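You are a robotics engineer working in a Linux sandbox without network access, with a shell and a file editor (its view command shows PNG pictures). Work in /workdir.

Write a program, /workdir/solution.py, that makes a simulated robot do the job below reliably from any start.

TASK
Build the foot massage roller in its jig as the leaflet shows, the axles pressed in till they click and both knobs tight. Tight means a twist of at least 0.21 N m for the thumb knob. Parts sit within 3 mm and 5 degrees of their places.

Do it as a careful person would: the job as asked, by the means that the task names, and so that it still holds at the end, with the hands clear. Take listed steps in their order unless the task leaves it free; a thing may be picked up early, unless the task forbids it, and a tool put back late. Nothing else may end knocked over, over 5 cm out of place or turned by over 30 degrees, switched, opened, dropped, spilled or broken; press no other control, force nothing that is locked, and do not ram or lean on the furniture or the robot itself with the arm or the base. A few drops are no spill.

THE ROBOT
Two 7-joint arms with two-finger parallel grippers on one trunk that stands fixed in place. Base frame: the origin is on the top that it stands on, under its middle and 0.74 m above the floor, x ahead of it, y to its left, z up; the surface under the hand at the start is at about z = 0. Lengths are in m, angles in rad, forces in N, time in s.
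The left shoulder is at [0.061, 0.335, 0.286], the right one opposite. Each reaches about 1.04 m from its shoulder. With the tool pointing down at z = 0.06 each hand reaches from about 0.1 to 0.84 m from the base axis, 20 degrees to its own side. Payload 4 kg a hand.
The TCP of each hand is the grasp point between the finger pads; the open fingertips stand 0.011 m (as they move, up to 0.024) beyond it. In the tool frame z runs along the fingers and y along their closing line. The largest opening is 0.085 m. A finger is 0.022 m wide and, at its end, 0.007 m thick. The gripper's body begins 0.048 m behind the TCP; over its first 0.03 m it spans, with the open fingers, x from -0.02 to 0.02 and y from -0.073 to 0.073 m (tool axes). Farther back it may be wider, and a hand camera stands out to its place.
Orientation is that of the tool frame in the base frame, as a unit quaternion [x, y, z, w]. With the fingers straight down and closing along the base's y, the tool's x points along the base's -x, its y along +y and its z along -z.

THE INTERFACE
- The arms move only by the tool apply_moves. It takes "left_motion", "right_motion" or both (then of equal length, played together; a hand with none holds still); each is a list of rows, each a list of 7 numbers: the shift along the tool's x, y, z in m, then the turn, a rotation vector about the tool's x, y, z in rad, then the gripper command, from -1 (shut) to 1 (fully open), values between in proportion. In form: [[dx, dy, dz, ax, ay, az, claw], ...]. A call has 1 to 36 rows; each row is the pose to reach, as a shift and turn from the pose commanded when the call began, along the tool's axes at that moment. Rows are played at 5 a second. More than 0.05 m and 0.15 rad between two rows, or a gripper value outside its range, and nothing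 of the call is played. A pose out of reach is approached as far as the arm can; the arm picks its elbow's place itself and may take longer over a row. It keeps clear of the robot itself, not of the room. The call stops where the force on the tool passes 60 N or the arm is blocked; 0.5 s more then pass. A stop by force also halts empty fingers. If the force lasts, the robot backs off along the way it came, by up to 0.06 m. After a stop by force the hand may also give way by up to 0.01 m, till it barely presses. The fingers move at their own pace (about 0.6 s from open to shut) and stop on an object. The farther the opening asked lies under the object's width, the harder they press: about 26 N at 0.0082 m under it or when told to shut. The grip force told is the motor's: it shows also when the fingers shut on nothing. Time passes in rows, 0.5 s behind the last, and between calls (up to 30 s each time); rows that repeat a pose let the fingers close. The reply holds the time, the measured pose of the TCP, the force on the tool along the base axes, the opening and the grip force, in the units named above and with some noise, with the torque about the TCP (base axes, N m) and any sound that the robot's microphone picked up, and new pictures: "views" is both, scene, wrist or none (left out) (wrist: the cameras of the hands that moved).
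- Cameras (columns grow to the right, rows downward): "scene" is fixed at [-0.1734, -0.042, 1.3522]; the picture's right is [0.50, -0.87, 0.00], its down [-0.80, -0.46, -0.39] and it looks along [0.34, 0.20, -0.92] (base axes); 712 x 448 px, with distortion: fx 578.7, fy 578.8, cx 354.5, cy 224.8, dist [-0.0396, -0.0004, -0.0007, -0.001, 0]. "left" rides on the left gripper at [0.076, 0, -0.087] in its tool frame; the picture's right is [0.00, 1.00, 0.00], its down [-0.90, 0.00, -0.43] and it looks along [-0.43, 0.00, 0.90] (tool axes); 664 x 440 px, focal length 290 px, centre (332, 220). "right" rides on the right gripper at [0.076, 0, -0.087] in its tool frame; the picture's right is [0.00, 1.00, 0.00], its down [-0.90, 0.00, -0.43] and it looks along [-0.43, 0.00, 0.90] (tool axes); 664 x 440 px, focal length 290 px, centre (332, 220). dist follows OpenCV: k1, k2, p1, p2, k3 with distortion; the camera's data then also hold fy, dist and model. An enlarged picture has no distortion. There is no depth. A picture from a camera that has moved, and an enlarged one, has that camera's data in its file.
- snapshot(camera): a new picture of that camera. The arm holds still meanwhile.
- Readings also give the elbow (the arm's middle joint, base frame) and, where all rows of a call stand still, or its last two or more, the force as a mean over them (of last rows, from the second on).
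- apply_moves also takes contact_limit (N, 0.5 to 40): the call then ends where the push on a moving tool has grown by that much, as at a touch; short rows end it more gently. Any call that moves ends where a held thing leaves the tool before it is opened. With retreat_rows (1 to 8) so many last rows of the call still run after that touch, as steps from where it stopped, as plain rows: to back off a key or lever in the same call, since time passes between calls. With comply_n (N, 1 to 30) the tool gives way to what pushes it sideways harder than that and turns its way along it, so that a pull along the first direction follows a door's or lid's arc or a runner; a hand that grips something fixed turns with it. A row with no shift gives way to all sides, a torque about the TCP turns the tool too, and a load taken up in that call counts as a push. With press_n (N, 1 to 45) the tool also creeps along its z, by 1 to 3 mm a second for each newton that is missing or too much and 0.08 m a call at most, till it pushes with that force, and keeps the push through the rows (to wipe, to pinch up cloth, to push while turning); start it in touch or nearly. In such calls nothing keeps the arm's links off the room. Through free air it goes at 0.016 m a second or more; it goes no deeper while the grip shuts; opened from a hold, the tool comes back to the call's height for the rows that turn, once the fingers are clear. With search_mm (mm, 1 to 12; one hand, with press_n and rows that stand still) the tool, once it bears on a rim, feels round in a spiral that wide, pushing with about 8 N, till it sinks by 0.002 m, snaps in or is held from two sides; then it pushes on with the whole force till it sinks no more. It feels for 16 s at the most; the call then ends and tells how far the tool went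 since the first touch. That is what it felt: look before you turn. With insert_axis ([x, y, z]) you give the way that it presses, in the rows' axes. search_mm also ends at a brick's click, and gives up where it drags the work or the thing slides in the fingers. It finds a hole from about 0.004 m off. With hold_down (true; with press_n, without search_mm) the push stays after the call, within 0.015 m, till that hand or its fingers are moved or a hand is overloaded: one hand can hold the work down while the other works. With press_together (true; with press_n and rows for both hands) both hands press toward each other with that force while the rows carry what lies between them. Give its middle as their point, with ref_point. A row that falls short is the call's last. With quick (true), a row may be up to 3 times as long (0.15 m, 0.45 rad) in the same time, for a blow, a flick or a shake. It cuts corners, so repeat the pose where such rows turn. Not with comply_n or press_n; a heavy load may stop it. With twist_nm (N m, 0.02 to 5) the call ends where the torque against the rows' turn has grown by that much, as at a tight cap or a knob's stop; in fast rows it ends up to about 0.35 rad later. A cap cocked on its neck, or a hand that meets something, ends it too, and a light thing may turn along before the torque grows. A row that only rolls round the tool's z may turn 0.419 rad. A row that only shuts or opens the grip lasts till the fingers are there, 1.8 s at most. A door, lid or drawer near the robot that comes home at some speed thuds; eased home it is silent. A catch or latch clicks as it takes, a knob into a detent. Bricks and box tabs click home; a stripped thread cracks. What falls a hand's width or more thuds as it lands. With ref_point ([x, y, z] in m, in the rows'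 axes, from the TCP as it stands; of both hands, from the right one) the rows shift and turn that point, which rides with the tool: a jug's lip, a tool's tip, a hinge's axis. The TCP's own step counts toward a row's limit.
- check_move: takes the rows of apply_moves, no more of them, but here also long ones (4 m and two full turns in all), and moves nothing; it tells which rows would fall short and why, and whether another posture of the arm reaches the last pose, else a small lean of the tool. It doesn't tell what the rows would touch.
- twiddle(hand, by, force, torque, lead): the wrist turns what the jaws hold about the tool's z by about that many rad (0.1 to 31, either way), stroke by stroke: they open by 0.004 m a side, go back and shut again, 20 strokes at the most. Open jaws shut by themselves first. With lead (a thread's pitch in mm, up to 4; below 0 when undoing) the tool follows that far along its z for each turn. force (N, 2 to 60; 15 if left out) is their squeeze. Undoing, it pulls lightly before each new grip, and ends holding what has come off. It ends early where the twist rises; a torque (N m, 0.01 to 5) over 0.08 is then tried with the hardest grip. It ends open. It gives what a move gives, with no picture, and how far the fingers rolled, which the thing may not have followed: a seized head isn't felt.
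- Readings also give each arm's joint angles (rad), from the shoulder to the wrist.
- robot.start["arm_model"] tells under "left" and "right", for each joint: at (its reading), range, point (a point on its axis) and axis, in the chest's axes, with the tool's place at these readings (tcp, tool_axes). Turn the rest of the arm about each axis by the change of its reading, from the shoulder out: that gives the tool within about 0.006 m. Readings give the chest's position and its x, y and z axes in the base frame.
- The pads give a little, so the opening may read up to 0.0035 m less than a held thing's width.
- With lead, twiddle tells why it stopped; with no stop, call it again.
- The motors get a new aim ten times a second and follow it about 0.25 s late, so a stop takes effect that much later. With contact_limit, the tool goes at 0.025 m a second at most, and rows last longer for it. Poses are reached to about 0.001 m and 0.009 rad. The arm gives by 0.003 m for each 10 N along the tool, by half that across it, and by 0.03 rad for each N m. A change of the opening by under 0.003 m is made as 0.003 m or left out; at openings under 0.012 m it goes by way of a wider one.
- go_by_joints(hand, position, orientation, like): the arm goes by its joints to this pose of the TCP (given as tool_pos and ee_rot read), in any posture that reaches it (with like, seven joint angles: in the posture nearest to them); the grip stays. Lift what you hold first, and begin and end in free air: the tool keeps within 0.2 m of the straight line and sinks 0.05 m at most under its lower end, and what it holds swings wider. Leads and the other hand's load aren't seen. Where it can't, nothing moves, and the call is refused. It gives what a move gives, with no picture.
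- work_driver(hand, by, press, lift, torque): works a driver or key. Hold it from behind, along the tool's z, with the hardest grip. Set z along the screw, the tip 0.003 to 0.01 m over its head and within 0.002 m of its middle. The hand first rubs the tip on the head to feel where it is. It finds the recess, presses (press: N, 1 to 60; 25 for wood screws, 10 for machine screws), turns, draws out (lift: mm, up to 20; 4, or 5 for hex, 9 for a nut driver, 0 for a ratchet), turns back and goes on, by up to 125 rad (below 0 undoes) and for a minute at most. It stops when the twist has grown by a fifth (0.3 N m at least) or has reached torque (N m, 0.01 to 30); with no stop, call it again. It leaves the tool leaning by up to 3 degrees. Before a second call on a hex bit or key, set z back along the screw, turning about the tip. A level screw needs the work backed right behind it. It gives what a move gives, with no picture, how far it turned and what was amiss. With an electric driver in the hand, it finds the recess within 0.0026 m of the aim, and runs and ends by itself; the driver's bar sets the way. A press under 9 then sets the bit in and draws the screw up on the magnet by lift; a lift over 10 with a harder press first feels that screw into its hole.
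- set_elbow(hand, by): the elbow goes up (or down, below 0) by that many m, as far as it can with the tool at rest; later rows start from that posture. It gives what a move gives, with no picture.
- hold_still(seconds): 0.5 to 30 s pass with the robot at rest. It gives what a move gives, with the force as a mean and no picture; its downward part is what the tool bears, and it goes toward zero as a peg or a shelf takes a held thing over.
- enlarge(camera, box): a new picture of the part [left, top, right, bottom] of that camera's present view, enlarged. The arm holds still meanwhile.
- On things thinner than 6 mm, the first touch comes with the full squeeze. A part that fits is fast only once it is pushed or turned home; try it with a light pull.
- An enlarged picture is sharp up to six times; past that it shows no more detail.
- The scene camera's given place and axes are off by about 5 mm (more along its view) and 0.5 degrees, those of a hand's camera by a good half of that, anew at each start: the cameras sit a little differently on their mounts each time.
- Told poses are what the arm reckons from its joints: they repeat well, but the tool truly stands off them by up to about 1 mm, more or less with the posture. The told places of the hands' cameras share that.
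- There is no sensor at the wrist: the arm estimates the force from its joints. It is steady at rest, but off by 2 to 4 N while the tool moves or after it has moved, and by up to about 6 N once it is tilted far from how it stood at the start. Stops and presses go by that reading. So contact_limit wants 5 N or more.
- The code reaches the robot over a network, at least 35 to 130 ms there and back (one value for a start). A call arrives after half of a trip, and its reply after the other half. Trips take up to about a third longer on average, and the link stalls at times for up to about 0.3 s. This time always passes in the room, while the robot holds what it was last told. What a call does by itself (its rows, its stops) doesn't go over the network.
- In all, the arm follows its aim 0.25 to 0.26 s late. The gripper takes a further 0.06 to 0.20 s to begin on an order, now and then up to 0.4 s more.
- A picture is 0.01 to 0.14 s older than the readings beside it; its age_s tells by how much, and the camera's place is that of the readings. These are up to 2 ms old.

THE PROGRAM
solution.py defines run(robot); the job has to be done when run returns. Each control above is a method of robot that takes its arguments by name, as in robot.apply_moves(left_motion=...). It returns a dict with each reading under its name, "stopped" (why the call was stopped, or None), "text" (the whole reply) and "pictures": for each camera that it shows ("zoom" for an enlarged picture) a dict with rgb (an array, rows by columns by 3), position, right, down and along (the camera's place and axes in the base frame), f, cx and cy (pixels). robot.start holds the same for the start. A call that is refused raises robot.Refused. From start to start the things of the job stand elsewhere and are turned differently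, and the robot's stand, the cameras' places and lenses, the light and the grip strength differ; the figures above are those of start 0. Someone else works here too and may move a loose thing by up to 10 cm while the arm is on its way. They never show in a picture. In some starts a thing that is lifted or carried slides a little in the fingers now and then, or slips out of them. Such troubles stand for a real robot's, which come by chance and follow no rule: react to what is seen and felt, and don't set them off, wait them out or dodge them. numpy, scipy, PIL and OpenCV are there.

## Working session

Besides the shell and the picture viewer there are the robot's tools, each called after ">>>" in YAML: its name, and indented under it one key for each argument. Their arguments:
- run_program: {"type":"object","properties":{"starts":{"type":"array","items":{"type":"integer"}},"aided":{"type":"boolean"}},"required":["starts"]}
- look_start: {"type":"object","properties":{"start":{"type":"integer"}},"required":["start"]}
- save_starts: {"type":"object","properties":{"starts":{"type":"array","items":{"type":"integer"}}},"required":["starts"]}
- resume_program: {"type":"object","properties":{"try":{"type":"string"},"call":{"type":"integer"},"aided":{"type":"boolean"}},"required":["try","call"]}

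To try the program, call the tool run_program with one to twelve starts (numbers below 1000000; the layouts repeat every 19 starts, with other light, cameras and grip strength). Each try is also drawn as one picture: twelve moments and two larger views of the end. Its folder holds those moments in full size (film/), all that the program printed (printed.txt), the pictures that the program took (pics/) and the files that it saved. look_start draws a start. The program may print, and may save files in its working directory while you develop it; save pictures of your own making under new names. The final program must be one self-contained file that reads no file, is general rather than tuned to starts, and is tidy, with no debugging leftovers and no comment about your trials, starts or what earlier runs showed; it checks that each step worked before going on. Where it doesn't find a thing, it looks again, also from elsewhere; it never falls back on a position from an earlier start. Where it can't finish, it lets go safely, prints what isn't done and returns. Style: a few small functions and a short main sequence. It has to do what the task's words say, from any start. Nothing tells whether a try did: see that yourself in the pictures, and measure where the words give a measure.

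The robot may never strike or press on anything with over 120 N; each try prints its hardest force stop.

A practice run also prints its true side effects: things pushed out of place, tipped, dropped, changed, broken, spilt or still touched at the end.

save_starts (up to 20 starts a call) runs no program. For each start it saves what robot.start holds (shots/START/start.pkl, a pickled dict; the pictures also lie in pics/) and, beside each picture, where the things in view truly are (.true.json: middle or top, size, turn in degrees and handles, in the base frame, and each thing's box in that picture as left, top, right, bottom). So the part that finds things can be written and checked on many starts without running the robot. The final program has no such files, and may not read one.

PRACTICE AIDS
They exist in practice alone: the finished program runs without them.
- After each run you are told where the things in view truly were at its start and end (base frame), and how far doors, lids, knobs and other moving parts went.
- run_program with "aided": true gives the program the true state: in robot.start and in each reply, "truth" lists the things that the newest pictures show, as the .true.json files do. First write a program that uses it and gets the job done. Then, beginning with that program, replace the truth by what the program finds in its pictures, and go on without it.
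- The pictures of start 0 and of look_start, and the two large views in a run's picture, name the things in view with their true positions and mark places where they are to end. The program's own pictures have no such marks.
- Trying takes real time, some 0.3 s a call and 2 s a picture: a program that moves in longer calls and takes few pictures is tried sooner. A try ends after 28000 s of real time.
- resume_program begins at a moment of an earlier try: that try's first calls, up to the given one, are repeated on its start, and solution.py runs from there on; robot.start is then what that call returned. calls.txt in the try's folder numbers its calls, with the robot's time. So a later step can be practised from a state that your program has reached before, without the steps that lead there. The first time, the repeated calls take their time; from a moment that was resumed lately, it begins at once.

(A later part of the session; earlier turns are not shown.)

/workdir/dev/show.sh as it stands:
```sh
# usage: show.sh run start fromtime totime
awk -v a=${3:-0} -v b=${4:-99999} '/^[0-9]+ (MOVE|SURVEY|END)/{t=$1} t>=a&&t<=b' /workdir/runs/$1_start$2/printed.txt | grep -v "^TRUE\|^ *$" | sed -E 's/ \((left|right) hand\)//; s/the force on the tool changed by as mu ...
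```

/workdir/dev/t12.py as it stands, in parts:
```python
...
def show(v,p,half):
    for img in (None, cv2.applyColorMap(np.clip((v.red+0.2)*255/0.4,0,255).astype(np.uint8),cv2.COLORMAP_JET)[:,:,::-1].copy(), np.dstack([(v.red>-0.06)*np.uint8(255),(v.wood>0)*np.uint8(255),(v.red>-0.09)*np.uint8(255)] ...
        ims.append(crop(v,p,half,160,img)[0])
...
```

```bash
cd /workdir/dev; for s in 57 60 63 64 67 68 71 78; do echo == $s; W=170 sh show.sh 016 $s | grep "FAILED\|Stopped\|CRASH\|JOINTS\|REFUSED\|CHECK\|proud\|seated\|thud\|left the tool\|END" | head -24; done
```

```text
== 57
 JOINTS 3.5 [-0.29 0.21 0. 1.71 0. 1.23 -2.85] [-0.272, 0.204, 0.026, 1.712, 0.0, 1.222, -2.841] []
 JOINTS 21.0 [1.14 0.67 0. 1.04 0. 1.43 -0.8 ] [1.141, 0.675, 0.0, 1.035, -0.007, 1.435, -0.792] []
 JOINTS 39.5 [0.91 0.01 0. 1.74 0. 1.4 -2.26] [0.501, 0.028, -0.412, 1.733, 0.171, 1.401, -2.262] []
 JOINTS 65.1 [-1.79 -0.22 0. 1.93 0. 1.65 2.34] [-1.674, -0.227, 0.084, 1.93, -0.351, 1.639, 2.306] []
 JOINTS 85.1 [-1.88 -0.28 0. 1.98 0. 1.65 2.16] [-1.765, -0.283, 0.08, 1.983, -0.365, 1.635, 2.115] []
 JOINTS 113.9 [-1.07 0.24 0. 1.45 0. 1.45 -1.94] [-1.028, 0.232, 0.052, 1.457, -0.01, 1.45, -1.922] []
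 JOINTS 124.3 [1.41 0.39 0. 1.24 0. 1.77 -0.53] [1.424, 0.394, 0.017, 1.246, 0.267, 1.772, -0.52] []
 JOINTS 132.6 [0.37 0.07 0. 1.65 0. 1.48 0.13] [0.265, 0.068, -0.113, 1.656, -0.208, 1.475, 0.124] []
 JOINTS 138.5 [-0.98 -0.06 0. 2.19 0. 1.57 2.41] [-0.492, -0.077, 0.459, 2.206, -0.466, 1.548, 2.377] []
 JOINTS 165.0 [1.3 0.36 0. 1.24 0. 1.76 0.07] [1.299, 0.361, 0.005, 1.239, 0.204, 1.761, 0.066] []
 JOINTS 251.2 [-1.06 0.24 0. 1.45 0. 1.45 2.06] [-1.066, 0.243, 0.007, 1.454, -0.005, 1.449, 2.073] []
 CHECK left hand would fall short: row 13, 14, 15 (row 13: joint 6, 7 at its end (1 is at the shoulder); short by 0.008 m and 1.326 rad; another posture of the arm reache
 APPROACH FAILED [209. 225. 210.] [-0.009, 0.278, 0.272, 1.876, -0.084, 0.997, -2.304] [11. -46. 110.]
 CHECK left hand would fall short: row 12, 13, 14, 15, 16 (row 12: joint 6, 7 at its end (1 is at the shoulder); short by 0.009 m and 1.536 rad; another posture of the ar
 APPROACH FAILED [209. 225. 210.] [-0.016, 0.283, 0.272, 1.869, -0.091, 1.005, -2.295] [11. -46. 110.]
 JOINTS 422.4 [-1.06 0.24 0. 1.45 0. 1.46 0.13] [-1.049, 0.236, 0.017, 1.452, 0.003, 1.452, 0.133] []
 JOINTS 435.2 [1.25 0.93 0. 0.57 0. 1.4 0.59] [1.23, 0.935, -0.086, 0.571, -0.077, 1.396, 0.569] []
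 JOINTS 472.4 [1.31 0.7 0. 1.03 0. 1.66 -2.63] [1.342, 0.702, 0.066, 1.028, 0.11, 1.662, -2.606] []
 JOINTS 510.9 [0.75 -0.02 0. 2.08 0. 1.32 0.5 ] [0.126, 0.002, -0.613, 2.066, 0.154, 1.318, 0.511] []
 JOINTS 549.4 [-0.27 0.46 0. 1.17 0. 1.78 -1.23] [-0.19, 0.459, 0.141, 1.176, 0.145, 1.761, -1.176] []
 JOINTS 565.8 [0.85 0.03 0. 2. 0. 1.56 -2.27] [0.799, 0.033, -0.038, 2.002, 0.529, 1.555, -2.269] []
 JOINTS 605.7 [-0.69 0.02 0. 2.09 0. 1.44 0.14] [0.082, 0.002, 0.798, 2.115, 0.079, 1.435, 0.164] []
 JOINTS 639.2 [-0.57 0.03 0. 2.03 0. 1.36 0.05] [-0.358, 0.026, 0.23, 2.04, 0.012, 1.356, 0.058] []
 proud -0.1
== 60
 JOINTS 7.5 [0.88 0.56 0. 0.98 0. 1.61 2.28] [0.82, 0.565, -0.119, 0.983, -0.091, 1.609, 2.239] []
 JOINTS 25.8 [0.77 0.5 0. 1.15 0. 1.49 -2.21] [0.778, 0.496, 0.024, 1.161, -0.012, 1.487, -2.196] []
 JOINTS 34.5 [-1.06 0.24 0. 1.45 0. 1.45 -1.94] [-1.035, 0.243, 0.044, 1.452, -0.014, 1.45, -1.922] []
 JOINTS 42.0 [0.9 0.02 0. 1.73 0. 1.41 -2.25] [0.724, 0.019, -0.173, 1.735, 0.161, 1.401, -2.253] []
 JOINTS 60.0 [0.96 0.2 0. 1.59 0. 1.35 2.14] [0.909, 0.199, -0.061, 1.595, 0.016, 1.347, 2.124] []
 JOINTS 69.6 [-1. -0.29 0. 1.91 0. 1.57 2.35] [-0.738, -0.297, 0.169, 1.916, -0.262, 1.539, 2.257] []
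 JOINTS 119.6 [0.88 -0.19 0. 1.87 0. 1.57 0.21] [0.81, -0.187, -0.042, 1.871, 0.309, 1.562, 0.234] []
 JOINTS 126.7 [-1.06 0.24 0. 1.45 0. 1.45 -1.74] [-1.009, 0.244, 0.072, 1.45, -0.016, 1.456, -1.724] []
 JOINTS 135.7 [1.38 0.43 0. 1.38 0. 1.78 -1.56] [1.484, 0.422, 0.155, 1.393, 0.342, 1.758, -1.506] []
 JOINTS 143.5 [0.36 0.19 0. 1.48 0. 1.6 -0.86] [0.363, 0.187, 0.003, 1.484, -0.03, 1.597, -0.864] []
 JOINTS 176.6 [1.38 0.42 0. 1.37 0. 1.79 -1.55] [1.471, 0.419, 0.147, 1.381, 0.335, 1.766, -1.497] []
 JOINTS 272.6 [-1.06 0.24 0. 1.45 0. 1.45 1.24] [-1.04, 0.236, 0.033, 1.456, -0.01, 1.445, 1.255] []
 JOINTS 304.2 [0.72 0.03 0. 1.99 0. 1.12 0.33] [0.503, 0.038, -0.222, 1.984, 0.009, 1.121, 0.319] []
 JOINTS 438.7 [-1.05 0.25 0. 1.44 0. 1.46 0.01] [-1.042, 0.244, 0.016, 1.447, -0.002, 1.452, 0.012] []
 JOINTS 449.7 [1.31 0.73 0. 0.94 0. 1.47 0. ] [1.299, 0.728, -0.023, 0.939, 0.014, 1.473, -0.007] []
 JOINTS 483.6 [-1.07 0.24 0. 1.46 0. 1.44 0.48] [-1.061, 0.241, 0.007, 1.456, 0.0, 1.447, 0.49] []
 JOINTS 519.6 [0.4 0.57 0. 1.53 0. 1.77 -0.35] [0.269, 0.585, -0.206, 1.531, -0.23, 1.745, -0.436] []
 JOINTS 527.6 [-1.07 0.24 0. 1.45 0. 1.46 0.34] [-1.068, 0.236, 0.005, 1.452, -0.005, 1.456, 0.346] []
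 JOINTS 538.8 [1.21 0.82 0. 0.76 0. 1.56 0.62] [1.21, 0.815, 0.009, 0.771, -0.003, 1.555, 0.63] []
 PICK FAILED gap 0.0521
 JOINTS 560.3 [1.44 0.34 0. 1.53 0. 1.78 -1.9 ] [1.592, 0.342, 0.22, 1.539, 0.302, 1.758, -1.834] []
 JOINTS 570.6 [0.24 0.06 0. 1.63 0. 1.59 -0.75] [0.276, 0.058, 0.037, 1.632, -0.016, 1.592, -0.747] []
 JOINTS 576.9 [-1.49 -0.17 0. 2.08 0. 1.67 1.16] [-1.131, -0.195, 0.283, 2.086, -0.337, 1.637, 1.07] []
 JOINTS 584.5 [0.16 0. 0. 1.68 0. 1.56 -0.42] [-0.449, 0.023, -0.609, 1.669, -0.042, 1.553, -0.424] []
== 63
 JOINTS 5.2 [0.27 0.09 0. 1.66 0. 1.39 2.87] [0.206, 0.093, -0.068, 1.665, 0.009, 1.388, 2.866] []
 JOINTS 30.2 [0.6 0.32 0. 1.43 0. 1.4 -2.17] [0.614, 0.319, 0.024, 1.431, -0.003, 1.396, -2.164] []
 JOINTS 37.5 [-1.07 0.24 0. 1.45 0. 1.45 2.07] [-1.063, 0.244, 0.007, 1.456, -0.003, 1.449, 2.075] []
 JOINTS 47.7 [0.75 -0.07 0. 1.88 0. 1.02 0.05] [0.63, -0.065, -0.106, 1.878, -0.045, 1.018, 0.065] []
 JOINTS 68.2 [0.65 0.35 0. 1.39 0. 1.41 -2.18] [0.663, 0.346, 0.014, 1.391, -0.002, 1.403, -2.176] []
 JOINTS 82.5 [-1. -0.21 0. 1.96 0. 1.56 -0.08] [-0.695, -0.225, 0.241, 1.97, -0.328, 1.531, -0.155] []
 JOINTS 96.3 [1.21 -0.3 0. 1.94 0. 1.58 -2.3 ] [1.08, -0.298, -0.075, 1.939, 0.325, 1.56, -2.246] []
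 JOINTS 127.2 [-1.07 0.24 0. 1.46 0. 1.44 -1.89] [-1.042, 0.237, 0.047, 1.463, -0.021, 1.438, -1.873] []
 JOINTS 135.5 [1.24 0.41 0. 1.5 0. 1.79 -2.28] [1.368, 0.405, 0.192, 1.503, 0.332, 1.765, -2.211] []
 JOINTS 143.4 [0.19 0.25 0. 1.43 0. 1.68 -1.2 ] [0.206, 0.246, 0.021, 1.431, 0.04, 1.681, -1.19] []
 JOINTS 148.7 [-1.06 -0.16 0. 1.93 0. 1.56 -0.02] [-0.757, -0.171, 0.253, 1.941, -0.332, 1.536, -0.08] []
 JOINTS 179.2 [1.25 0.41 0. 1.49 0. 1.8 -2.28] [1.37, 0.41, 0.19, 1.497, 0.33, 1.772, -2.211] []
 JOINTS 317.9 [0.75 0.14 0. 1.91 0. 0.98 1.24] [0.559, 0.15, -0.209, 1.901, -0.262, 0.974, 1.203] []
 JOINTS 326.4 [-1.06 0.24 0. 1.45 0. 1.45 -1.94] [-1.011, 0.244, 0.066, 1.454, -0.01, 1.447, -1.923] []
 JOINTS 335.1 [-0.08 0.19 0. 1.8 0. 1.14 0.08] [-0.098, 0.197, -0.012, 1.794, 0.0, 1.148, 0.084] []
 JOINTS 369.7 [0.26 0.38 0. 1.54 0. 1.22 2.62] [0.236, 0.375, -0.033, 1.546, 0.016, 1.218, 2.613] []
 PICK FAILED gap 0.0515
 JOINTS 385.8 [-0.12 0.47 0. 1.19 0. 1.76 1.34] [-0.229, 0.476, -0.192, 1.189, -0.185, 1.74, 1.278] []
 JOINTS 403.4 [0.86 0.26 0. 1.37 0. 1.66 0.73] [0.887, 0.253, 0.044, 1.377, 0.225, 1.651, 0.745] []
 JOINTS 468.4 [-1.07 0.24 0. 1.45 0. 1.45 1.15] [-1.047, 0.239, 0.033, 1.454, -0.007, 1.45, 1.154] []
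 JOINTS 478.9 [1.36 0.47 0. 1.43 0. 0.97 0.25] [1.318, 0.475, -0.054, 1.429, -0.037, 0.969, 0.227] []
 JOINTS 512.3 [-1.07 0.24 0. 1.45 0. 1.45 0.37] [-1.049, 0.234, 0.024, 1.459, -0.003, 1.445, 0.379] []
 JOINTS 520.9 [1.44 0.32 0. 1.56 0. 1.78 -1.9 ] [1.592, 0.319, 0.22, 1.564, 0.3, 1.758, -1.834] []
 JOINTS 530.3 [0.21 0.05 0. 1.64 0. 1.6 -0.72] [0.291, 0.052, 0.084, 1.639, -0.016, 1.595, -0.716] []
== 64
 JOINTS 2.5 [-0.27 0.22 0. 1.49 0. 1.43 -2.87] [-0.241, 0.222, 0.038, 1.489, -0.007, 1.433, -2.862] []
 JOINTS 21.0 [1.07 0.74 0. 0.92 0. 1.49 -0.8 ] [1.065, 0.735, 0.0, 0.925, 0.003, 1.491, -0.801] []
 JOINTS 39.3 [0.9 0.01 0. 1.73 0. 1.41 -2.25] [0.532, 0.023, -0.367, 1.726, 0.164, 1.407, -2.253] []
 JOINTS 57.3 [0.77 0.07 0. 1.74 0. 1.33 2.09] [0.723, 0.072, -0.049, 1.744, 0.003, 1.325, 2.093] []
 JOINTS 68.0 [-1.52 -0.2 0. 1.91 0. 1.58 2.37] [-1.239, -0.213, 0.215, 1.918, -0.358, 1.546, 2.297] []
 JOINTS 113.0 [0.49 -0.35 0. 1.98 0. 1.5 0.59] [0.421, -0.356, -0.031, 1.983, 0.325, 1.484, 0.628] []
 JOINTS 120.0 [-1.07 0.24 0. 1.45 0. 1.45 -1.93] [-1.04, 0.239, 0.044, 1.456, -0.014, 1.45, -1.918] []
 JOINTS 130.4 [1.31 0.42 0. 1.2 0. 1.76 -0.43] [1.332, 0.421, 0.033, 1.204, 0.286, 1.761, -0.417] []
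 JOINTS 139.7 [0.33 0.17 0. 1.53 0. 1.51 0.17] [0.22, 0.18, -0.133, 1.522, -0.183, 1.506, 0.143] []
 JOINTS 145.1 [-0.94 -0.03 0. 2.18 0. 1.52 2.43] [-0.442, -0.045, 0.489, 2.196, -0.538, 1.506, 2.412] []
 JOINTS 172.2 [1.2 0.4 0. 1.18 0. 1.76 0.18] [1.183, 0.396, -0.012, 1.185, 0.222, 1.756, 0.175] []
 JOINTS 273.7 [-1.06 0.24 0. 1.45 0. 1.45 1.47] [-1.035, 0.237, 0.03, 1.449, -0.003, 1.456, 1.48] []
 JOINTS 369.8 [0.83 0.08 0. 1.95 0. 1.19 0.94] [0.785, 0.077, -0.049, 1.953, 0.14, 1.189, 0.939] []
 JOINTS 377.8 [-0.6 0.32 0. 1.63 0. 1.2 0.09] [-0.59, 0.319, 0.017, 1.63, -0.007, 1.194, 0.091] []
 JOINTS 439.5 [0.57 -0.04 0. 2.06 0. 1.13 0.73] [0.457, -0.04, -0.099, 2.059, 0.0, 1.124, 0.75] []
 JOINTS 486.4 [-0.67 -0.08 0. 2.22 0. 1.4 2.23] [-0.112, -0.105, 0.508, 2.232, -0.637, 1.354, 2.175] []
 proud -0.1
 seated [-4.4 93.6 190.7]
 JOINTS 1005.0 [0.23 -0.18 0. 2.18 0. 1.13 2.67] [0.237, -0.182, 0.009, 2.18, 0.007, 1.129, 2.663] []
 JOINTS 1051.5 [1.25 0.52 0. 1.08 0. 1.76 -0.61] [1.288, 0.515, 0.073, 1.086, 0.33, 1.751, -0.579] []
 JOINTS 1060.2 [0.27 0.37 0. 1.28 0. 1.58 0.46] [0.204, 0.375, -0.101, 1.278, -0.223, 1.576, 0.431] []
 JOINTS 1078.4 [1.15 0.47 0. 1.09 0. 1.73 -0.02] [1.255, 0.473, 0.197, 1.1, 0.204, 1.71, 0.058] []
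 JOINTS 1087.2 [0.91 0.94 0. 0.8 0. 2.03 -2.43] [1.035, 0.949, 0.367, 0.81, 0.271, 1.974, -2.29] []
 JOINTS 1129.0 [-0.78 -0.08 0. 2.21 0. 1.41 2.03] [-0.199, -0.117, 0.527, 2.231, -0.616, 1.367, 1.97] []
== 67
 JOINTS 20.3 [0.97 0.77 0. 0.66 0. 1.7 -2.23] [0.977, 0.768, 0.017, 0.675, -0.01, 1.695, -2.224] []
 JOINTS 29.5 [-1.06 0.25 0. 1.44 0. 1.46 -1.94] [-1.026, 0.248, 0.052, 1.445, -0.016, 1.457, -1.918] []
 JOINTS 36.7 [0.9 0.02 0. 1.74 0. 1.4 -2.25] [0.555, 0.03, -0.347, 1.733, 0.168, 1.395, -2.26] []
 JOINTS 64.0 [-1.6 -0.03 0. 1.77 0. 1.52 2.19] [-1.126, -0.049, 0.452, 1.787, -0.4, 1.513, 2.169] []
 JOINTS 107.5 [0.78 -0.08 0. 2.1 0. 1.53 -2.22] [0.269, -0.079, -0.457, 2.089, 0.536, 1.497, -2.162] []
 JOINTS 115.5 [1.32 0.47 0. 1.1 0. 1.73 -0.19] [1.339, 0.471, 0.037, 1.107, 0.246, 1.723, -0.18] []
 JOINTS 233.7 [-0.62 0.14 0. 1.88 0. 1.27 0.09] [-0.585, 0.136, 0.035, 1.881, 0.014, 1.264, 0.093] []
 JOINTS 455.5 [0.18 -0.14 0. 2.14 0. 1.13 1.13] [0.18, -0.14, 0.003, 2.149, -0.003, 1.129, 1.136] []
 JOINTS 465.1 [-0.86 0.45 0. 1.43 0. 1.26 -0.71] [-0.841, 0.449, 0.035, 1.436, -0.019, 1.26, -0.691] []
 JOINTS 495.6 [0.38 -0.11 0. 2.12 0. 1.13 0.93] [0.304, -0.106, -0.061, 2.121, -0.005, 1.126, 0.948] []
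 JOINTS 503.2 [-1.08 0.1 0. 1.92 0. 1.19 1.02] [-0.93, 0.096, 0.161, 1.929, 0.117, 1.183, 1.044] []
 proud 0.2
 seated [-3.8 94. 190.6]
 JOINTS 853.1 [-1.07 0.24 0. 1.45 0. 1.45 -1.93] [-1.026, 0.241, 0.059, 1.457, -0.017, 1.449, -1.916] []
 JOINTS 863.9 [1.32 0.16 0. 1.84 0. 1.14 -0.54] [1.29, 0.161, -0.035, 1.841, 0.009, 1.14, -0.539] []
 seated [-4.2 -92.3 190.6]
1093 END
== 68
 JOINTS 2.8 [-0.38 0.22 0. 1.48 0. 1.44 -2.76] [-0.354, 0.222, 0.033, 1.487, -0.005, 1.433, -2.756] []
 JOINTS 23.6 [0.91 0.76 0. 0.69 0. 1.69 -2.24] [0.918, 0.756, 0.024, 0.693, -0.012, 1.693, -2.229] []
 JOINTS 37.9 [0.91 0.01 0. 1.74 0. 1.41 -2.26] [0.525, 0.019, -0.382, 1.728, 0.168, 1.407, -2.26] []
 JOINTS 54.6 [0.78 0.06 0. 1.75 0. 1.32 2.09] [0.663, 0.065, -0.122, 1.752, 0.01, 1.318, 2.082] []
 JOINTS 66.3 [-1.51 -0.21 0. 1.9 0. 1.58 2.36] [-1.239, -0.22, 0.204, 1.915, -0.353, 1.546, 2.29] []
 JOINTS 105.0 [0.5 -0.35 0. 1.98 0. 1.5 0.59] [0.443, -0.351, -0.023, 1.981, 0.328, 1.489, 0.627] []
 JOINTS 111.1 [-1.06 0.25 0. 1.45 0. 1.44 -1.9 ] [-1.016, 0.25, 0.056, 1.452, -0.012, 1.443, -1.885] []
 JOINTS 121.3 [1.32 0.42 0. 1.2 0. 1.76 -0.43] [1.335, 0.422, 0.033, 1.21, 0.291, 1.752, -0.419] []
 JOINTS 130.2 [0.33 0.17 0. 1.53 0. 1.51 0.17] [0.208, 0.176, -0.147, 1.527, -0.194, 1.506, 0.148] []
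 JOINTS 135.3 [-0.94 -0.04 0. 2.19 0. 1.52 2.43] [-0.433, -0.056, 0.489, 2.203, -0.541, 1.497, 2.407] []
 JOINTS 160.1 [1.2 0.4 0. 1.17 0. 1.76 0.17] [1.199, 0.403, 0.009, 1.178, 0.216, 1.756, 0.173] []
 JOINTS 250.4 [-1.06 0.24 0. 1.45 0. 1.45 1.49] [-1.049, 0.237, 0.017, 1.452, -0.009, 1.452, 1.496] []
 JOINTS 338.8 [0.7 0.02 0. 1.99 0. 1.13 0.6 ] [0.597, 0.028, -0.101, 1.993, 0.003, 1.124, 0.611] []
 JOINTS 345.8 [-0.57 0.17 0. 1.84 0. 1.27 0.05] [-0.539, 0.169, 0.04, 1.84, -0.002, 1.269, 0.059] []
 JOINTS 403.0 [0.57 -0.04 0. 2.06 0. 1.12 0.74] [0.475, -0.035, -0.087, 2.058, -0.002, 1.121, 0.754] []
 JOINTS 410.0 [-1.06 0.24 0. 1.45 0. 1.45 -0.02] [-1.058, 0.234, 0.016, 1.454, -0.007, 1.452, -0.016] []
 JOINTS 422.4 [1.31 0.95 0. 0.49 0. 1.59 0.77] [1.297, 0.953, -0.073, 0.499, -0.037, 1.583, 0.752] []
 JOINTS 453.1 [-1.07 0.24 0. 1.45 0. 1.45 0.78] [-1.061, 0.241, 0.014, 1.456, -0.007, 1.449, 0.782] []
 PICK FAILED gap 0.0525
 JOINTS 470.7 [-2.15 0.01 0. 1.75 0. 1.64 2.17] [-1.395, -0.023, 0.752, 1.775, -0.351, 1.628, 2.168] []
 JOINTS 489.0 [-2.09 -0.35 0. 1.95 0. 1.52 0.75] [-1.95, -0.356, 0.079, 1.955, -0.316, 1.496, 0.696] []
 JOINTS 502.2 [-1.37 0.07 0. 1.98 0. 1.37 0.06] [-1.407, 0.073, -0.038, 1.979, 0.023, 1.363, 0.056] []
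 JOINTS 534.7 [0.64 0.07 0. 1.98 0. 1.31 0.6 ] [0.778, 0.073, 0.148, 1.991, 0.173, 1.304, 0.621] []
 JOINTS 577.8 [-1.87 0.17 0. 2.17 0. 1.44 -0.51] [-1.806, 0.173, 0.08, 2.178, -0.503, 1.449, -0.489] []
== 71
 JOINTS 17.2 [1.17 0.79 0. 0.81 0. 1.54 -0.8 ] [1.169, 0.796, -0.002, 0.81, 0.0, 1.546, -0.796] []
 JOINTS 30.2 [-1.07 0.24 0. 1.45 0. 1.45 -1.94] [-1.026, 0.237, 0.056, 1.457, -0.012, 1.445, -1.92] []
 JOINTS 37.4 [0.9 0.01 0. 1.74 0. 1.4 -2.25] [0.822, 0.017, -0.079, 1.737, 0.169, 1.4, -2.257] []
 JOINTS 68.4 [-1.78 -0.14 0. 1.85 0. 1.61 2.36] [-1.672, -0.138, 0.091, 1.859, -0.367, 1.606, 2.332] []
 JOINTS 89.4 [-1.93 -0.26 0. 1.97 0. 1.6 1.96] [-1.782, -0.269, 0.103, 1.979, -0.391, 1.576, 1.909] []
 REFUSED go_by_joints it found no way there; nothing moved
 JOINTS 125.1 [1.38 -0.14 0. 1.8 0. 1.24 0.2 ] [1.311, -0.143, -0.056, 1.799, 0.185, 1.23, 0.213] []
 JOINTS 217.6 [-1.06 0.24 0. 1.45 0. 1.45 -1.93] [-1.033, 0.243, 0.047, 1.452, -0.009, 1.452, -1.915] []
 JOINTS 228.4 [0.83 0.1 0. 1.92 0. 1.13 -0.06] [0.759, 0.096, -0.079, 1.92, 0.016, 1.124, -0.07] []
 JOINTS 324.4 [-0.95 0.28 0. 1.7 0. 1.31 -0.1 ] [-0.925, 0.272, 0.019, 1.703, -0.01, 1.3, -0.098] []
 JOINTS 354.3 [0.84 -0.09 0. 2.11 0. 1.2 0.95] [0.709, -0.091, -0.119, 2.114, 0.112, 1.194, 0.969] []
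 JOINTS 364.6 [-0.51 0.09 0. 1.96 0. 1.18 -1.97] [-0.197, 0.089, 0.346, 1.972, 0.264, 1.166, -1.925] []
 JOINTS 484.1 [-1.06 0.24 0. 1.44 0. 1.46 0.02] [-1.054, 0.239, 0.017, 1.45, -0.009, 1.456, 0.033] []
 JOINTS 493.5 [1.04 0.49 0. 1.36 0. 1.3 0.01] [1.025, 0.489, -0.023, 1.363, 0.01, 1.295, 0.003] []
 JOINTS 528.8 [-1.07 0.24 0. 1.46 0. 1.44 -0.7 ] [-1.045, 0.244, 0.037, 1.468, -0.024, 1.433, -0.684] []
 JOINTS 559.3 [0.36 -0.15 0. 2.17 0. 1.25 0.4 ] [0.337, -0.152, -0.016, 2.171, 0.058, 1.25, 0.417] []
 JOINTS 621.6 [-1. -0.01 0. 2.07 0. 1.24 0.89] [-0.625, -0.021, 0.37, 2.084, 0.258, 1.237, 0.892] []
 play 635.9 l [47.5 89.4 223.6] err 101.0 0.35 {} F [0.5, 1.3, -0.6] gap 0.0 ['heard: thud', 'stopped in row 9: the held thing left the tool] [-0.002, 0.01, -0.244, 2.178
 LOWER FAILED inf [47.5 89.4 223.6] 0.0 [-0. 0. -0.2 2.2 0.2 1.1 0.6]
 JOINTS 643.3 [1.17 -0.18 0. 1.87 0. 1.65 -0.06] [1.065, -0.175, -0.075, 1.866, 0.269, 1.635, -0.033] []
 JOINTS 650.1 [-0.69 -0.33 0. 1.91 0. 1.6 2.01] [-0.559, -0.339, 0.077, 1.92, -0.202, 1.585, 1.958] []
 JOINTS 671.6 [1.04 -0.17 0. 1.83 0. 1.64 0.31] [0.878, -0.173, -0.122, 1.838, 0.229, 1.623, 0.353] []
 play 713.6 l [52.6 62.4 294.3] err 63.6 0.31 {} F [1.3, -0.1, -0.1] gap 0.0 ['heard: thud', 'stopped in row 13: the held thing left the tool] [0.45, -0.063, 0.459, 1.988
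 LOWER FAILED inf [52.6 62.4 294.3] 0.0 [0.4 -0.1 0.5 2. -0.1 1.4 -0.4]
== 78
 JOINTS 22.1 [1.02 0.77 0. 0.66 0. 1.71 -2.24] [1.014, 0.773, -0.007, 0.661, 0.01, 1.705, -2.239] []
 JOINTS 66.5 [-1.79 -0.13 0. 1.86 0. 1.62 2.36] [-1.703, -0.14, 0.08, 1.868, -0.377, 1.606, 2.354] []
 JOINTS 87.8 [-1.94 -0.27 0. 1.97 0. 1.6 1.97] [-1.813, -0.271, 0.091, 1.977, -0.396, 1.581, 1.929] []
 REFUSED go_by_joints it found no way there; nothing moved
 JOINTS 124.0 [1.37 -0.14 0. 1.79 0. 1.24 0.21] [1.309, -0.145, -0.052, 1.798, 0.18, 1.23, 0.22] []
 JOINTS 190.6 [-1.06 0.25 0. 1.45 0. 1.44 -1.91] [-1.03, 0.246, 0.049, 1.461, -0.019, 1.442, -1.894] []
 JOINTS 202.0 [0.95 0.2 0. 1.78 0. 1.15 0.09] [0.925, 0.204, -0.03, 1.785, 0.017, 1.15, 0.087] []
 JOINTS 454.3 [0.37 0.16 0. 1.52 0. 1.51 -0.12] [0.304, 0.166, -0.07, 1.524, -0.161, 1.511, -0.126] []
 JOINTS 468.8 [1.61 -0.06 0. 1.81 0. 1.53 -2.19] [1.377, -0.061, -0.202, 1.805, 0.408, 1.511, -2.169] []
 JOINTS 483.7 [-1.06 0.25 0. 1.45 0. 1.45 0.04] [-1.058, 0.246, 0.01, 1.454, -0.003, 1.449, 0.047] []
 JOINTS 493.5 [1.04 0.49 0. 1.36 0. 1.29 0.01] [1.023, 0.485, -0.024, 1.37, 0.012, 1.288, -0.003] []
 PICK FAILED gap 0.0524
 JOINTS 509.3 [-1.06 0.24 0. 1.45 0. 1.45 -0.72] [-1.023, 0.237, 0.047, 1.454, -0.01, 1.445, -0.71] []
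 JOINTS 517.6 [1.39 0.44 0. 1.22 0. 1.79 -0.75] [1.41, 0.435, 0.044, 1.222, 0.307, 1.778, -0.731] []
 JOINTS 527.2 [0.32 0.15 0. 1.56 0. 1.51 0.19] [0.215, 0.148, -0.126, 1.559, -0.19, 1.501, 0.166] []
 JOINTS 533.1 [-0.99 -0.03 0. 2.18 0. 1.54 2.46] [-0.49, -0.045, 0.483, 2.192, -0.51, 1.529, 2.44] []
 JOINTS 550.9 [1.21 0.37 0. 1.22 0. 1.75 0.16] [1.211, 0.368, 0.005, 1.227, 0.216, 1.747, 0.162] []
 JOINTS 587.1 [-0.7 0.46 0. 1.41 0. 1.4 -0.09] [-0.698, 0.466, -0.003, 1.414, 0.0, 1.4, -0.094] []
 JOINTS 645.0 [0.59 -0.11 0. 2.13 0. 1.25 0.43] [0.515, -0.112, -0.063, 2.133, 0.063, 1.243, 0.443] []
 JOINTS 656.6 [-1.65 0.12 0. 1.93 0. 1.2 -1.11] [-1.58, 0.115, 0.079, 1.939, -0.29, 1.197, -1.1] []
 CHECK left hand would fall short: row 13, 14, 15, 16, 17 (row 13: joint 6, 7 at its end (1 is at the shoulder); short by 0.01 m and 1.082 rad; another posture of the arm
 APPROACH FAILED [-105. 397. 260.] [-1.58, 0.115, 0.079, 1.939, -0.29, 1.197, -1.1] [11. -51. 141.]
 CHECK left hand would fall short: row 13, 14, 15, 16, 17, 18 (row 13: joint 6, 7 at its end (1 is at the shoulder); short by 0.007 m and 0.803 rad; another posture of th
 APPROACH FAILED [-104. 399. 210.] [-1.574, 0.192, 0.087, 2.035, -0.323, 1.038, -1.037] [8. -51. 141.]
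```

```bash
cd /workdir/dev; sed -i 's/grep -v "^TRUE\\|^ \*\$"/grep -v "^TRUE\\|JOINTS\\|^ *$"/' show.sh; cat > sum.sh <<'E'
for d in /workdir/runs/$1_start*; do s=${d##*start}; echo "== $s ($((s%19))): $(sh /workdir/dev/show.sh $1 $s | grep -o "[A-Z]* FAILED\|Stopped.*\.\|CRASH\|REFUSED [a-z_]*\|proud.*\|seated\|left the tool\|^[0-9]* END\|rose to the torque" | uniq -c | sed -E 's/^ *1 //; s/^ *([0-9]+) ([a-zA-Z])/\1x \2/' | tr '\n' ';')"; done
E
sh sum.sh 016; W=200 sh show.sh 016 71 600 | cut -c1-200 | head -90
```

```text
== 57 (0): 2x APPROACH FAILED;proud -0.1;seated;2x rose to the torque;seated;2x rose to the torque;1235x END;
== 60 (3): PICK FAILED;left the tool;LOWER FAILED;Stopped at the panel: it does not go in.;1538x END;
== 63 (6): PICK FAILED;APPROACH FAILED;proud -0.2;seated;2x rose to the torque;seated;rose to the torque;1474x END;
== 64 (7): proud -0.1;seated;3x rose to the torque;seated;2x rose to the torque;1375x END;
== 67 (10): proud 0.2;seated;2x rose to the torque;seated;1093x END;
== 68 (11): PICK FAILED;5x APPROACH FAILED;proud -0.3;seated;2x rose to the torque;APPROACH FAILED;seated;2x rose to the torque;1422x END;
== 71 (14): REFUSED go_by_joints;left the tool;LOWER FAILED;left the tool;LOWER FAILED;REFUSED go_by_joints;Stopped at the sleeve: it was not found.;1007x END;
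== 78 (2): REFUSED go_by_joints;PICK FAILED;5x APPROACH FAILED;proud 0.0;seated;2x rose to the torque;seated;2x rose to the torque;1451x END;
612 MOVE left ribbed roller [-104.6 322.7 13.3] lean 16 head 0 -> GOAL [11. 0. 126.] head 285
 again [-0.6 -0.4 0. ] 0.14
 play 635.9 l [47.5 89.4 223.6] err 101.0 0.35 {} F [0.5, 1.3, -0.6] gap 0.0 ['heard: thud', 'stopped in row 9: the held thing left the tool] [-0.002, 0.01, -0.244, 2.178, 0.178, 1.134, 0.627]
 LOWER FAILED inf [47.5 89.4 223.6] 0.0 [-0. 0. -0.2 2.2 0.2 1.1 0.6]
638 SURVEY 0.05 0.09
 seen [0.045 0.145] 4 ribbed roller [45.6 143.8 27.3] 0.3
664 MOVE left ribbed roller [45.6 143.8 27.3] lean 16 head 45 -> GOAL [11. 0. 126.] head 285
 again [-0.2 0. 0. ] 0.36
 lowered -0.4 [11.9 -5.8 144.9] 0.0346 [0.8 0.2 0.1 2.3 0.2 0.9 0.4]
698 MOVE left sleeve [140.9 -219.6 69. ] lean 16 head 315 -> GOAL [-4. 94. 85.] head 45
 again [-0.4 -0.1 0. ] 0.35
 play 713.6 l [52.6 62.4 294.3] err 63.6 0.31 {} F [1.3, -0.1, -0.1] gap 0.0 ['heard: thud', 'stopped in row 13: the held thing left the tool] [0.45, -0.063, 0.459, 1.988, -0.096, 1.41, -0.44]
 LOWER FAILED inf [52.6 62.4 294.3] 0.0 [0.4 -0.1 0.5 2. -0.1 1.4 -0.4]
716 SURVEY 0.05 0.06
 seen [0.096 0.091] 4 None None
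 seen [0.104 0.113] 4 None None
742 MOVE left sleeve [141. -299.5 69. ] lean 16 head 315 -> GOAL [-4. 94. 85.] head 45
 again [-0.4 -0.1 0. ] 0.44
 play 780.7 l [0.6 97.1 134.3] err 1.1 0.00 cl8 F [-0.2, 1.1, 1.1] gap 0.0202 ["stopped in row 3: CONTACT] 
 lowered 0.1 [0.6 97.1 134.3] 0.0202 [-0.2 0.2 0.1 2.4 -0.2 0.8 -0.3]
784 SURVEY 0.05 -0.28
803 SURVEY 0.10 0.00
 seen [0.092 0.08 ] 4 None None
 seen [0.104 0.108] 4 None None
830 SURVEY -0.10 -0.15
851 SURVEY 0.12 -0.36
882 SURVEY -0.10 -0.40
 REFUSED go_by_joints it found no way there; nothing moved
893 SURVEY 0.05 0.28
 seen [0.108 0.136] 4 axle [113.6 147.5 25.1] 1.48
936 SURVEY -0.10 0.10
 seen [0.088 0.064] 3 None None
 seen [0.096 0.09 ] 3 None None
Stopped at the sleeve: it was not found. Not fitted: sleeve, panel, knob, knob
1007 END
```

```bash
cd /workdir/dev; W=200 sh show.sh 016 60 | grep -A45 -m1 "MOVE .* panel" | cut -c1-190; sh show.sh 016 67 | grep "twiddle\|seated"; sh show.sh 016 63 | grep "twiddle\|seated"
```

```text
754 MOVE left panel [145. 0.1 34. ] lean 8 head 0 -> GOAL [0. 0. 148.] head 0
 again [0.2 -0.1 0. ] None
 play 766.4 l [35. -4.2 212.9] err 35.3 0.00 {} F [-0.1, -0.1, 0.7] gap 0.0 ['heard: thud', 'stopped in row 4: the held thing left the tool] [0.716, 0.211, -0.072, 1.951, 0.014, 0.977, 0.78]
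 LOWER FAILED inf [35. -4.2 212.9] 0.0 [0.7 0.2 -0.1 2. 0. 1. 0.8]
769 SURVEY 0.03 -0.00
782 MOVE left knob [4.5 -202.7 25. ] lean 0 head 345 -> rest [180. -209. 25.] head 315
 again [0.2 -0.1 0. ] 0.73
 play 806.7 l [179.8 -208.3 43.3] err 7.8 0.01 cl6 F [0.5, 0.2, 2.0] gap 0.0276 ["stopped in row 16: CONTACT] 
814 SURVEY 0.18 -0.21
 seen [0.18 -0.21] 4 knob [180.1 -210. 25. ] 0.49
854 MOVE right knob [180.1 -210. 25. ] lean 0 head 45 -> rest [180. -139. 25.] head 45
 again [-0.4 -0.1 0. ] 1.01
 play 880.6 r [180. -138.7 42.4] err 6.9 0.01 cl6 F [-1.4, 3.3, -0.4] gap 0.0276 ["stopped in row 16: CONTACT] 
887 SURVEY 0.18 -0.14
 seen [0.18 -0.139] 4 knob [180.5 -138.9 25. ] 0.52
908 MOVE right knob [180.5 -138.9 25. ] lean 0 head 45 -> rest [180. -209. 25.] head 45
 again [-0.4 -0.2 0. ] 1.04
 play 931.7 r [179.6 -208.1 41.4] err 5.9 0.00 cl6 F [-0.4, 0.6, 0.4] gap 0.0276 ["stopped in row 16: CONTACT] 
939 SURVEY 0.18 -0.21
 seen [0.18 -0.208] 4 knob [180. -208.6 25. ] 0.51
960 MOVE right knob [180. -208.6 25. ] lean 0 head 45 -> rest [180. -139. 25.] head 45
 again [-0.4 -0. 0. ] 0.93
 play 984.3 r [180.5 -138.4 42.7] err 7.2 0.00 cl6 F [-0.5, 1.4, 0.2] gap 0.0276 ["stopped in row 15: CONTACT] 
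991 SURVEY 0.18 -0.14
 seen [0.18 -0.139] 4 knob [180.7 -138.8 25. ] 0.5
1010 MOVE right knob [180.7 -138.8 25. ] lean 0 head 45 -> rest [180. -209. 25.] head 45
 again [-0.5 0.1 0. ] 1.04
 play 1032.3 r [180. -208.2 42.5] err 7.0 0.00 cl6 F [-0.5, 1.6, 0.9] gap 0.0276 ["stopped in row 15: CONTACT] 
1040 SURVEY 0.18 -0.21
 seen [0.18 -0.207] 4 knob [180.4 -208.4 25. ] 0.51
1060 MOVE right knob [180.4 -208.4 25. ] lean 0 head 45 -> rest [180. -139. 25.] head 45
 again [-0.4 0. 0. ] 0.99
 play 1085.5 r [180.1 -139.4 41.1] err 5.6 0.00 cl6 F [-0.9, 2.5, -0.1] gap 0.0276 ["stopped in row 16: CONTACT] 
1092 SURVEY 0.18 -0.14
 seen [0.18 -0.139] 4 knob [180.6 -139.2 25. ] 0.5
1110 MOVE right knob [180.6 -139.2 25. ] lean 0 head 45 -> rest [180. -209. 25.] head 45
 again [-0.3 0. 0. ] 1.06
 play 1136.0 r [179.5 -208.4 41.2] err 5.7 0.00 cl6 F [-3.0, 2.2, 2.0] gap 0.0276 ["stopped in row 15: CONTACT] 
1143 SURVEY 0.18 -0.21
 seen [0.18 -0.209] 4 knob [179.9 -208.6 25. ] 0.51
1164 MOVE right knob [179.9 -208.6 25. ] lean 0 head 45 -> rest [180. -139. 25.] head 45
 again [-0.4 -0.1 0. ] 1.05
 play 1187.8 r [180. -139.5 41.8] err 6.3 0.01 cl6 F [0.2, 1.9, 0.5] gap 0.0276 ["stopped in row 16: CONTACT] 
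1195 SURVEY 0.18 -0.14
 seen [0.18 -0.139] 4 knob [181.4 -139.6 25. ] 0.54
1215 MOVE right knob [181.4 -139.6 25. ] lean 0 head 45 -> rest [180. -209. 25.] head 45
 seated [-3.8 94. 190.6]
 twiddle 709.5 {'hand': 'left', 'by': 31, 'lead': 1.25, 'torque': 0.38} [0.2684, 0.3817, 0.1878] [0.26, -0.01, -0.02] ['fingers rolled: 15.184', 'strokes: 6']
 twiddle 782.4 {'hand': 'left', 'by': 31, 'lead': 1.25, 'torque': 0.38} [0.2676, 0.3814, 0.1838] [0.32, -0.02, -0.01] ['fingers rolled: 15.882', 'strokes: 6']
 twiddle 832.3 {'hand': 'left', 'by': 31, 'lead': 1.25, 'torque': 0.38} [0.2677, 0.3815, 0.1826] [0.03, -0.05, -0.07] ['fingers rolled: 7.016', 'strokes: 5', 'stopped: the twist at the wrist rose to the torque 
 twiddle 843.4 {'hand': 'left', 'by': 31, 'lead': 1.25, 'torque': 0.38} [0.2675, 0.3814, 0.1826] [0.21, 0.05, 0.02] ['fingers rolled: 0.0', 'strokes: 2', 'stopped: the twist at the wrist rose to the torque aske
 seated [-4.2 -92.3 190.6]
 twiddle 951.8 {'hand': 'right', 'by': 31, 'lead': 1.25, 'torque': 0.38} [0.2677, 0.1937, 0.1875] [-0.22, -0.01, 0.05] ['fingers rolled: 15.882', 'strokes: 6']
 twiddle 1023.6 {'hand': 'right', 'by': 31, 'lead': 1.25, 'torque': 0.38} [0.2676, 0.1937, 0.1842] [-0.11, -0.14, -0.03] ['fingers rolled: 15.708', 'strokes: 6']
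 twiddle 1072.7 {'hand': 'right', 'by': 31, 'lead': 1.25, 'torque': 0.38} [0.2671, 0.1935, 0.1834] [-0.06, -0.15, -0.07] ['fingers rolled: 6.51', 'strokes: 5', 'stopped: the twist at the wrist rose to the torqu
 twiddle 1083.9 {'hand': 'right', 'by': 31, 'lead': 1.25, 'torque': 0.38} [0.267, 0.1934, 0.1837] [-0.12, -0.23, -0.02] ['fingers rolled: 0.035', 'strokes: 2', 'stopped: the twist at the wrist rose to the torqu
 seated [-4.5 94.4 192.1]
 twiddle 1023.6 {'hand': 'left', 'by': 31, 'lead': 1.25, 'torque': 0.38} [0.2689, 0.0821, 0.1887] [-0.19, -0.07, -0.05] ['fingers rolled: 16.755', 'strokes: 6']
 twiddle 1095.0 {'hand': 'left', 'by': 31, 'lead': 1.25, 'torque': 0.38} [0.2679, 0.0826, 0.185] [-0.09, -0.21, -0.09] ['fingers rolled: 15.708', 'strokes: 6']
 twiddle 1134.4 {'hand': 'left', 'by': 31, 'lead': 1.25, 'torque': 0.38} [0.2688, 0.0827, 0.1849] [0.14, -0.1, 0.02] ['fingers rolled: 5.411', 'strokes: 4', 'stopped: the twist at the wrist rose to the torque a
 twiddle 1146.0 {'hand': 'left', 'by': 31, 'lead': 1.25, 'torque': 0.38} [0.2684, 0.0829, 0.1847] [0.13, -0.2, -0.28] ['fingers rolled: 0.017', 'strokes: 2', 'stopped: the twist at the wrist rose to the torque 
 seated [-5.6 -93.6 190.7]
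 twiddle 1333.3 {'hand': 'right', 'by': 31, 'lead': 1.25, 'torque': 0.38} [0.2669, -0.107, 0.1879] [0.13, -0.09, 0.03] ['fingers rolled: 15.359', 'strokes: 6']
 twiddle 1403.6 {'hand': 'right', 'by': 31, 'lead': 1.25, 'torque': 0.38} [0.2678, -0.1062, 0.1849] [-0.01, -0.13, 0.01] ['fingers rolled: 15.533', 'strokes: 6']
 twiddle 1454.7 {'hand': 'right', 'by': 31, 'lead': 1.25, 'torque': 0.38} [0.2683, -0.1067, 0.1841] [0.19, 0.11, 0.03] ['fingers rolled: 7.365', 'strokes: 5', 'stopped: the twist at the wrist rose to the torque
 twiddle 1466.2 {'hand': 'right', 'by': 31, 'lead': 1.25, 'torque': 0.38} [0.2683, -0.1069, 0.1838] [-0.11, 0.02, 0.06] ['fingers rolled: 0.035', 'strokes: 2', 'stopped: the twist at the wrist rose to the torqu
```

View /workdir/runs/016_start71/film.png

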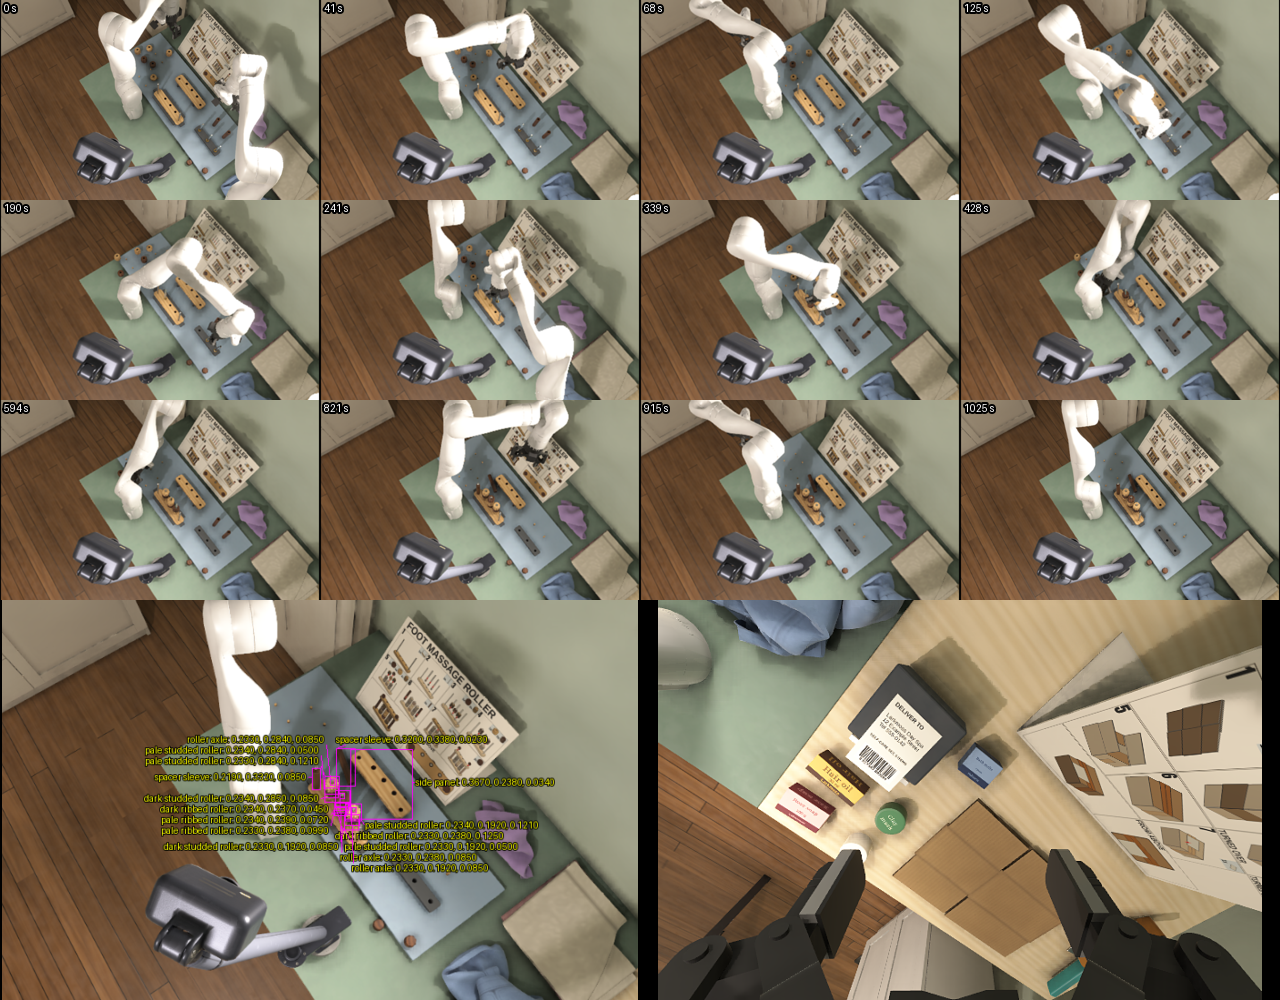

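```bash
cd /workdir/runs; grep "TRUE" 016_start60/printed.txt | grep -v "ed roller"; grep "TRUE" 016_start71/printed.txt | grep sleeve; ls 016_start60/pics | wc -l; grep -n "76[0-9]\.\|77[0-9]\.\|78[0-2]\." 016_start60/calls.txt | cut -c1-100; ls 016_start60/pics | sed -n '330,360p' | tr '\n' ' '
```

```text
TRUE roller axle [10. 46. 85.] 0
TRUE roller axle [10. -0. 85.] 0
TRUE roller axle [ 10. -46.  85.] 0
TRUE side panel [ 91. -10.  29.] 16
TRUE spacer sleeve [-4. 94. 85.] 0
TRUE spacer sleeve [ -5. -94.  85.] 0
TRUE spacer sleeve [ 98. 100.  23.] 90
TRUE spacer sleeve [-3. 94. 85.] 0
638
482:482 760.8 s apply_moves
483:483 762.2 s apply_moves
484:484 763.6 s apply_moves
485:485 765.1 s apply_moves
486:486 766.4 s apply_moves
487:487 767.8 s apply_moves
488:488 769.1 s apply_moves
489:489 770.8 s apply_moves
490:490 770.9 s snapshot
491:491 772.8 s apply_moves
492:492 772.9 s snapshot
493:493 775.6 s apply_moves
494:494 775.8 s snapshot
495:495 779.8 s go_by_joints
496:496 782.0 s apply_moves
497:497 782.1 s snapshot
421_left.png 422_zoom.json 422_zoom.png 427_left.json 427_left.png 450_left.json 450_left.png 467_left.json 467_left.png 486_left.json 486_left.png 504_left.json 504_left.png 528_left.json 528_left.png 538_left.json 538_left.png 540_left.json 540_left.png 542_left.json 542_left.png 545_left.json 545_left.png 550_left.json 550_left.png 567_right.json 567_right.png 570_right.json 570_right.png 572_right.json 572_right.png 
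```

View /workdir/runs/016_start60/final.png

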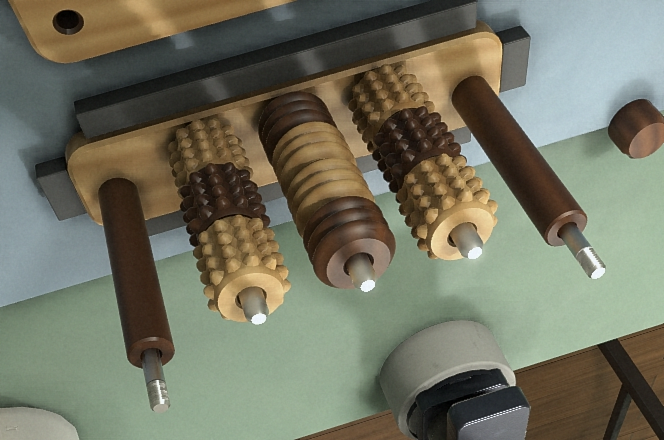

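```bash
cd /workdir/runs; python - <<'E'
import cv2,numpy as np
ims=[cv2.imread(f'016_start60/pics/{k}_left.png') for k in (538,540,542,545)]
cv2.imwrite('/workdir/dev/m.png',np.vstack([np.hstack(ims[:2]),np.hstack(ims[2:])]))
E
cat 016_start60/pics/538_left.json; ls 016_start60
```

```text
{"position": [0.2657, -0.1368, 0.4398], "right": [-0.9633, -0.1932, -0.1865], "down": [-0.2678, 0.7407, 0.6162], "along": [0.0191, 0.6435, -0.7653], "f": 289.8, "cx": 332.0, "cy": 220.0, "age_s": 0.015}calls.txt
film
film.png
final.png
pics
printed.txt
rec.pkl
solution.py
```

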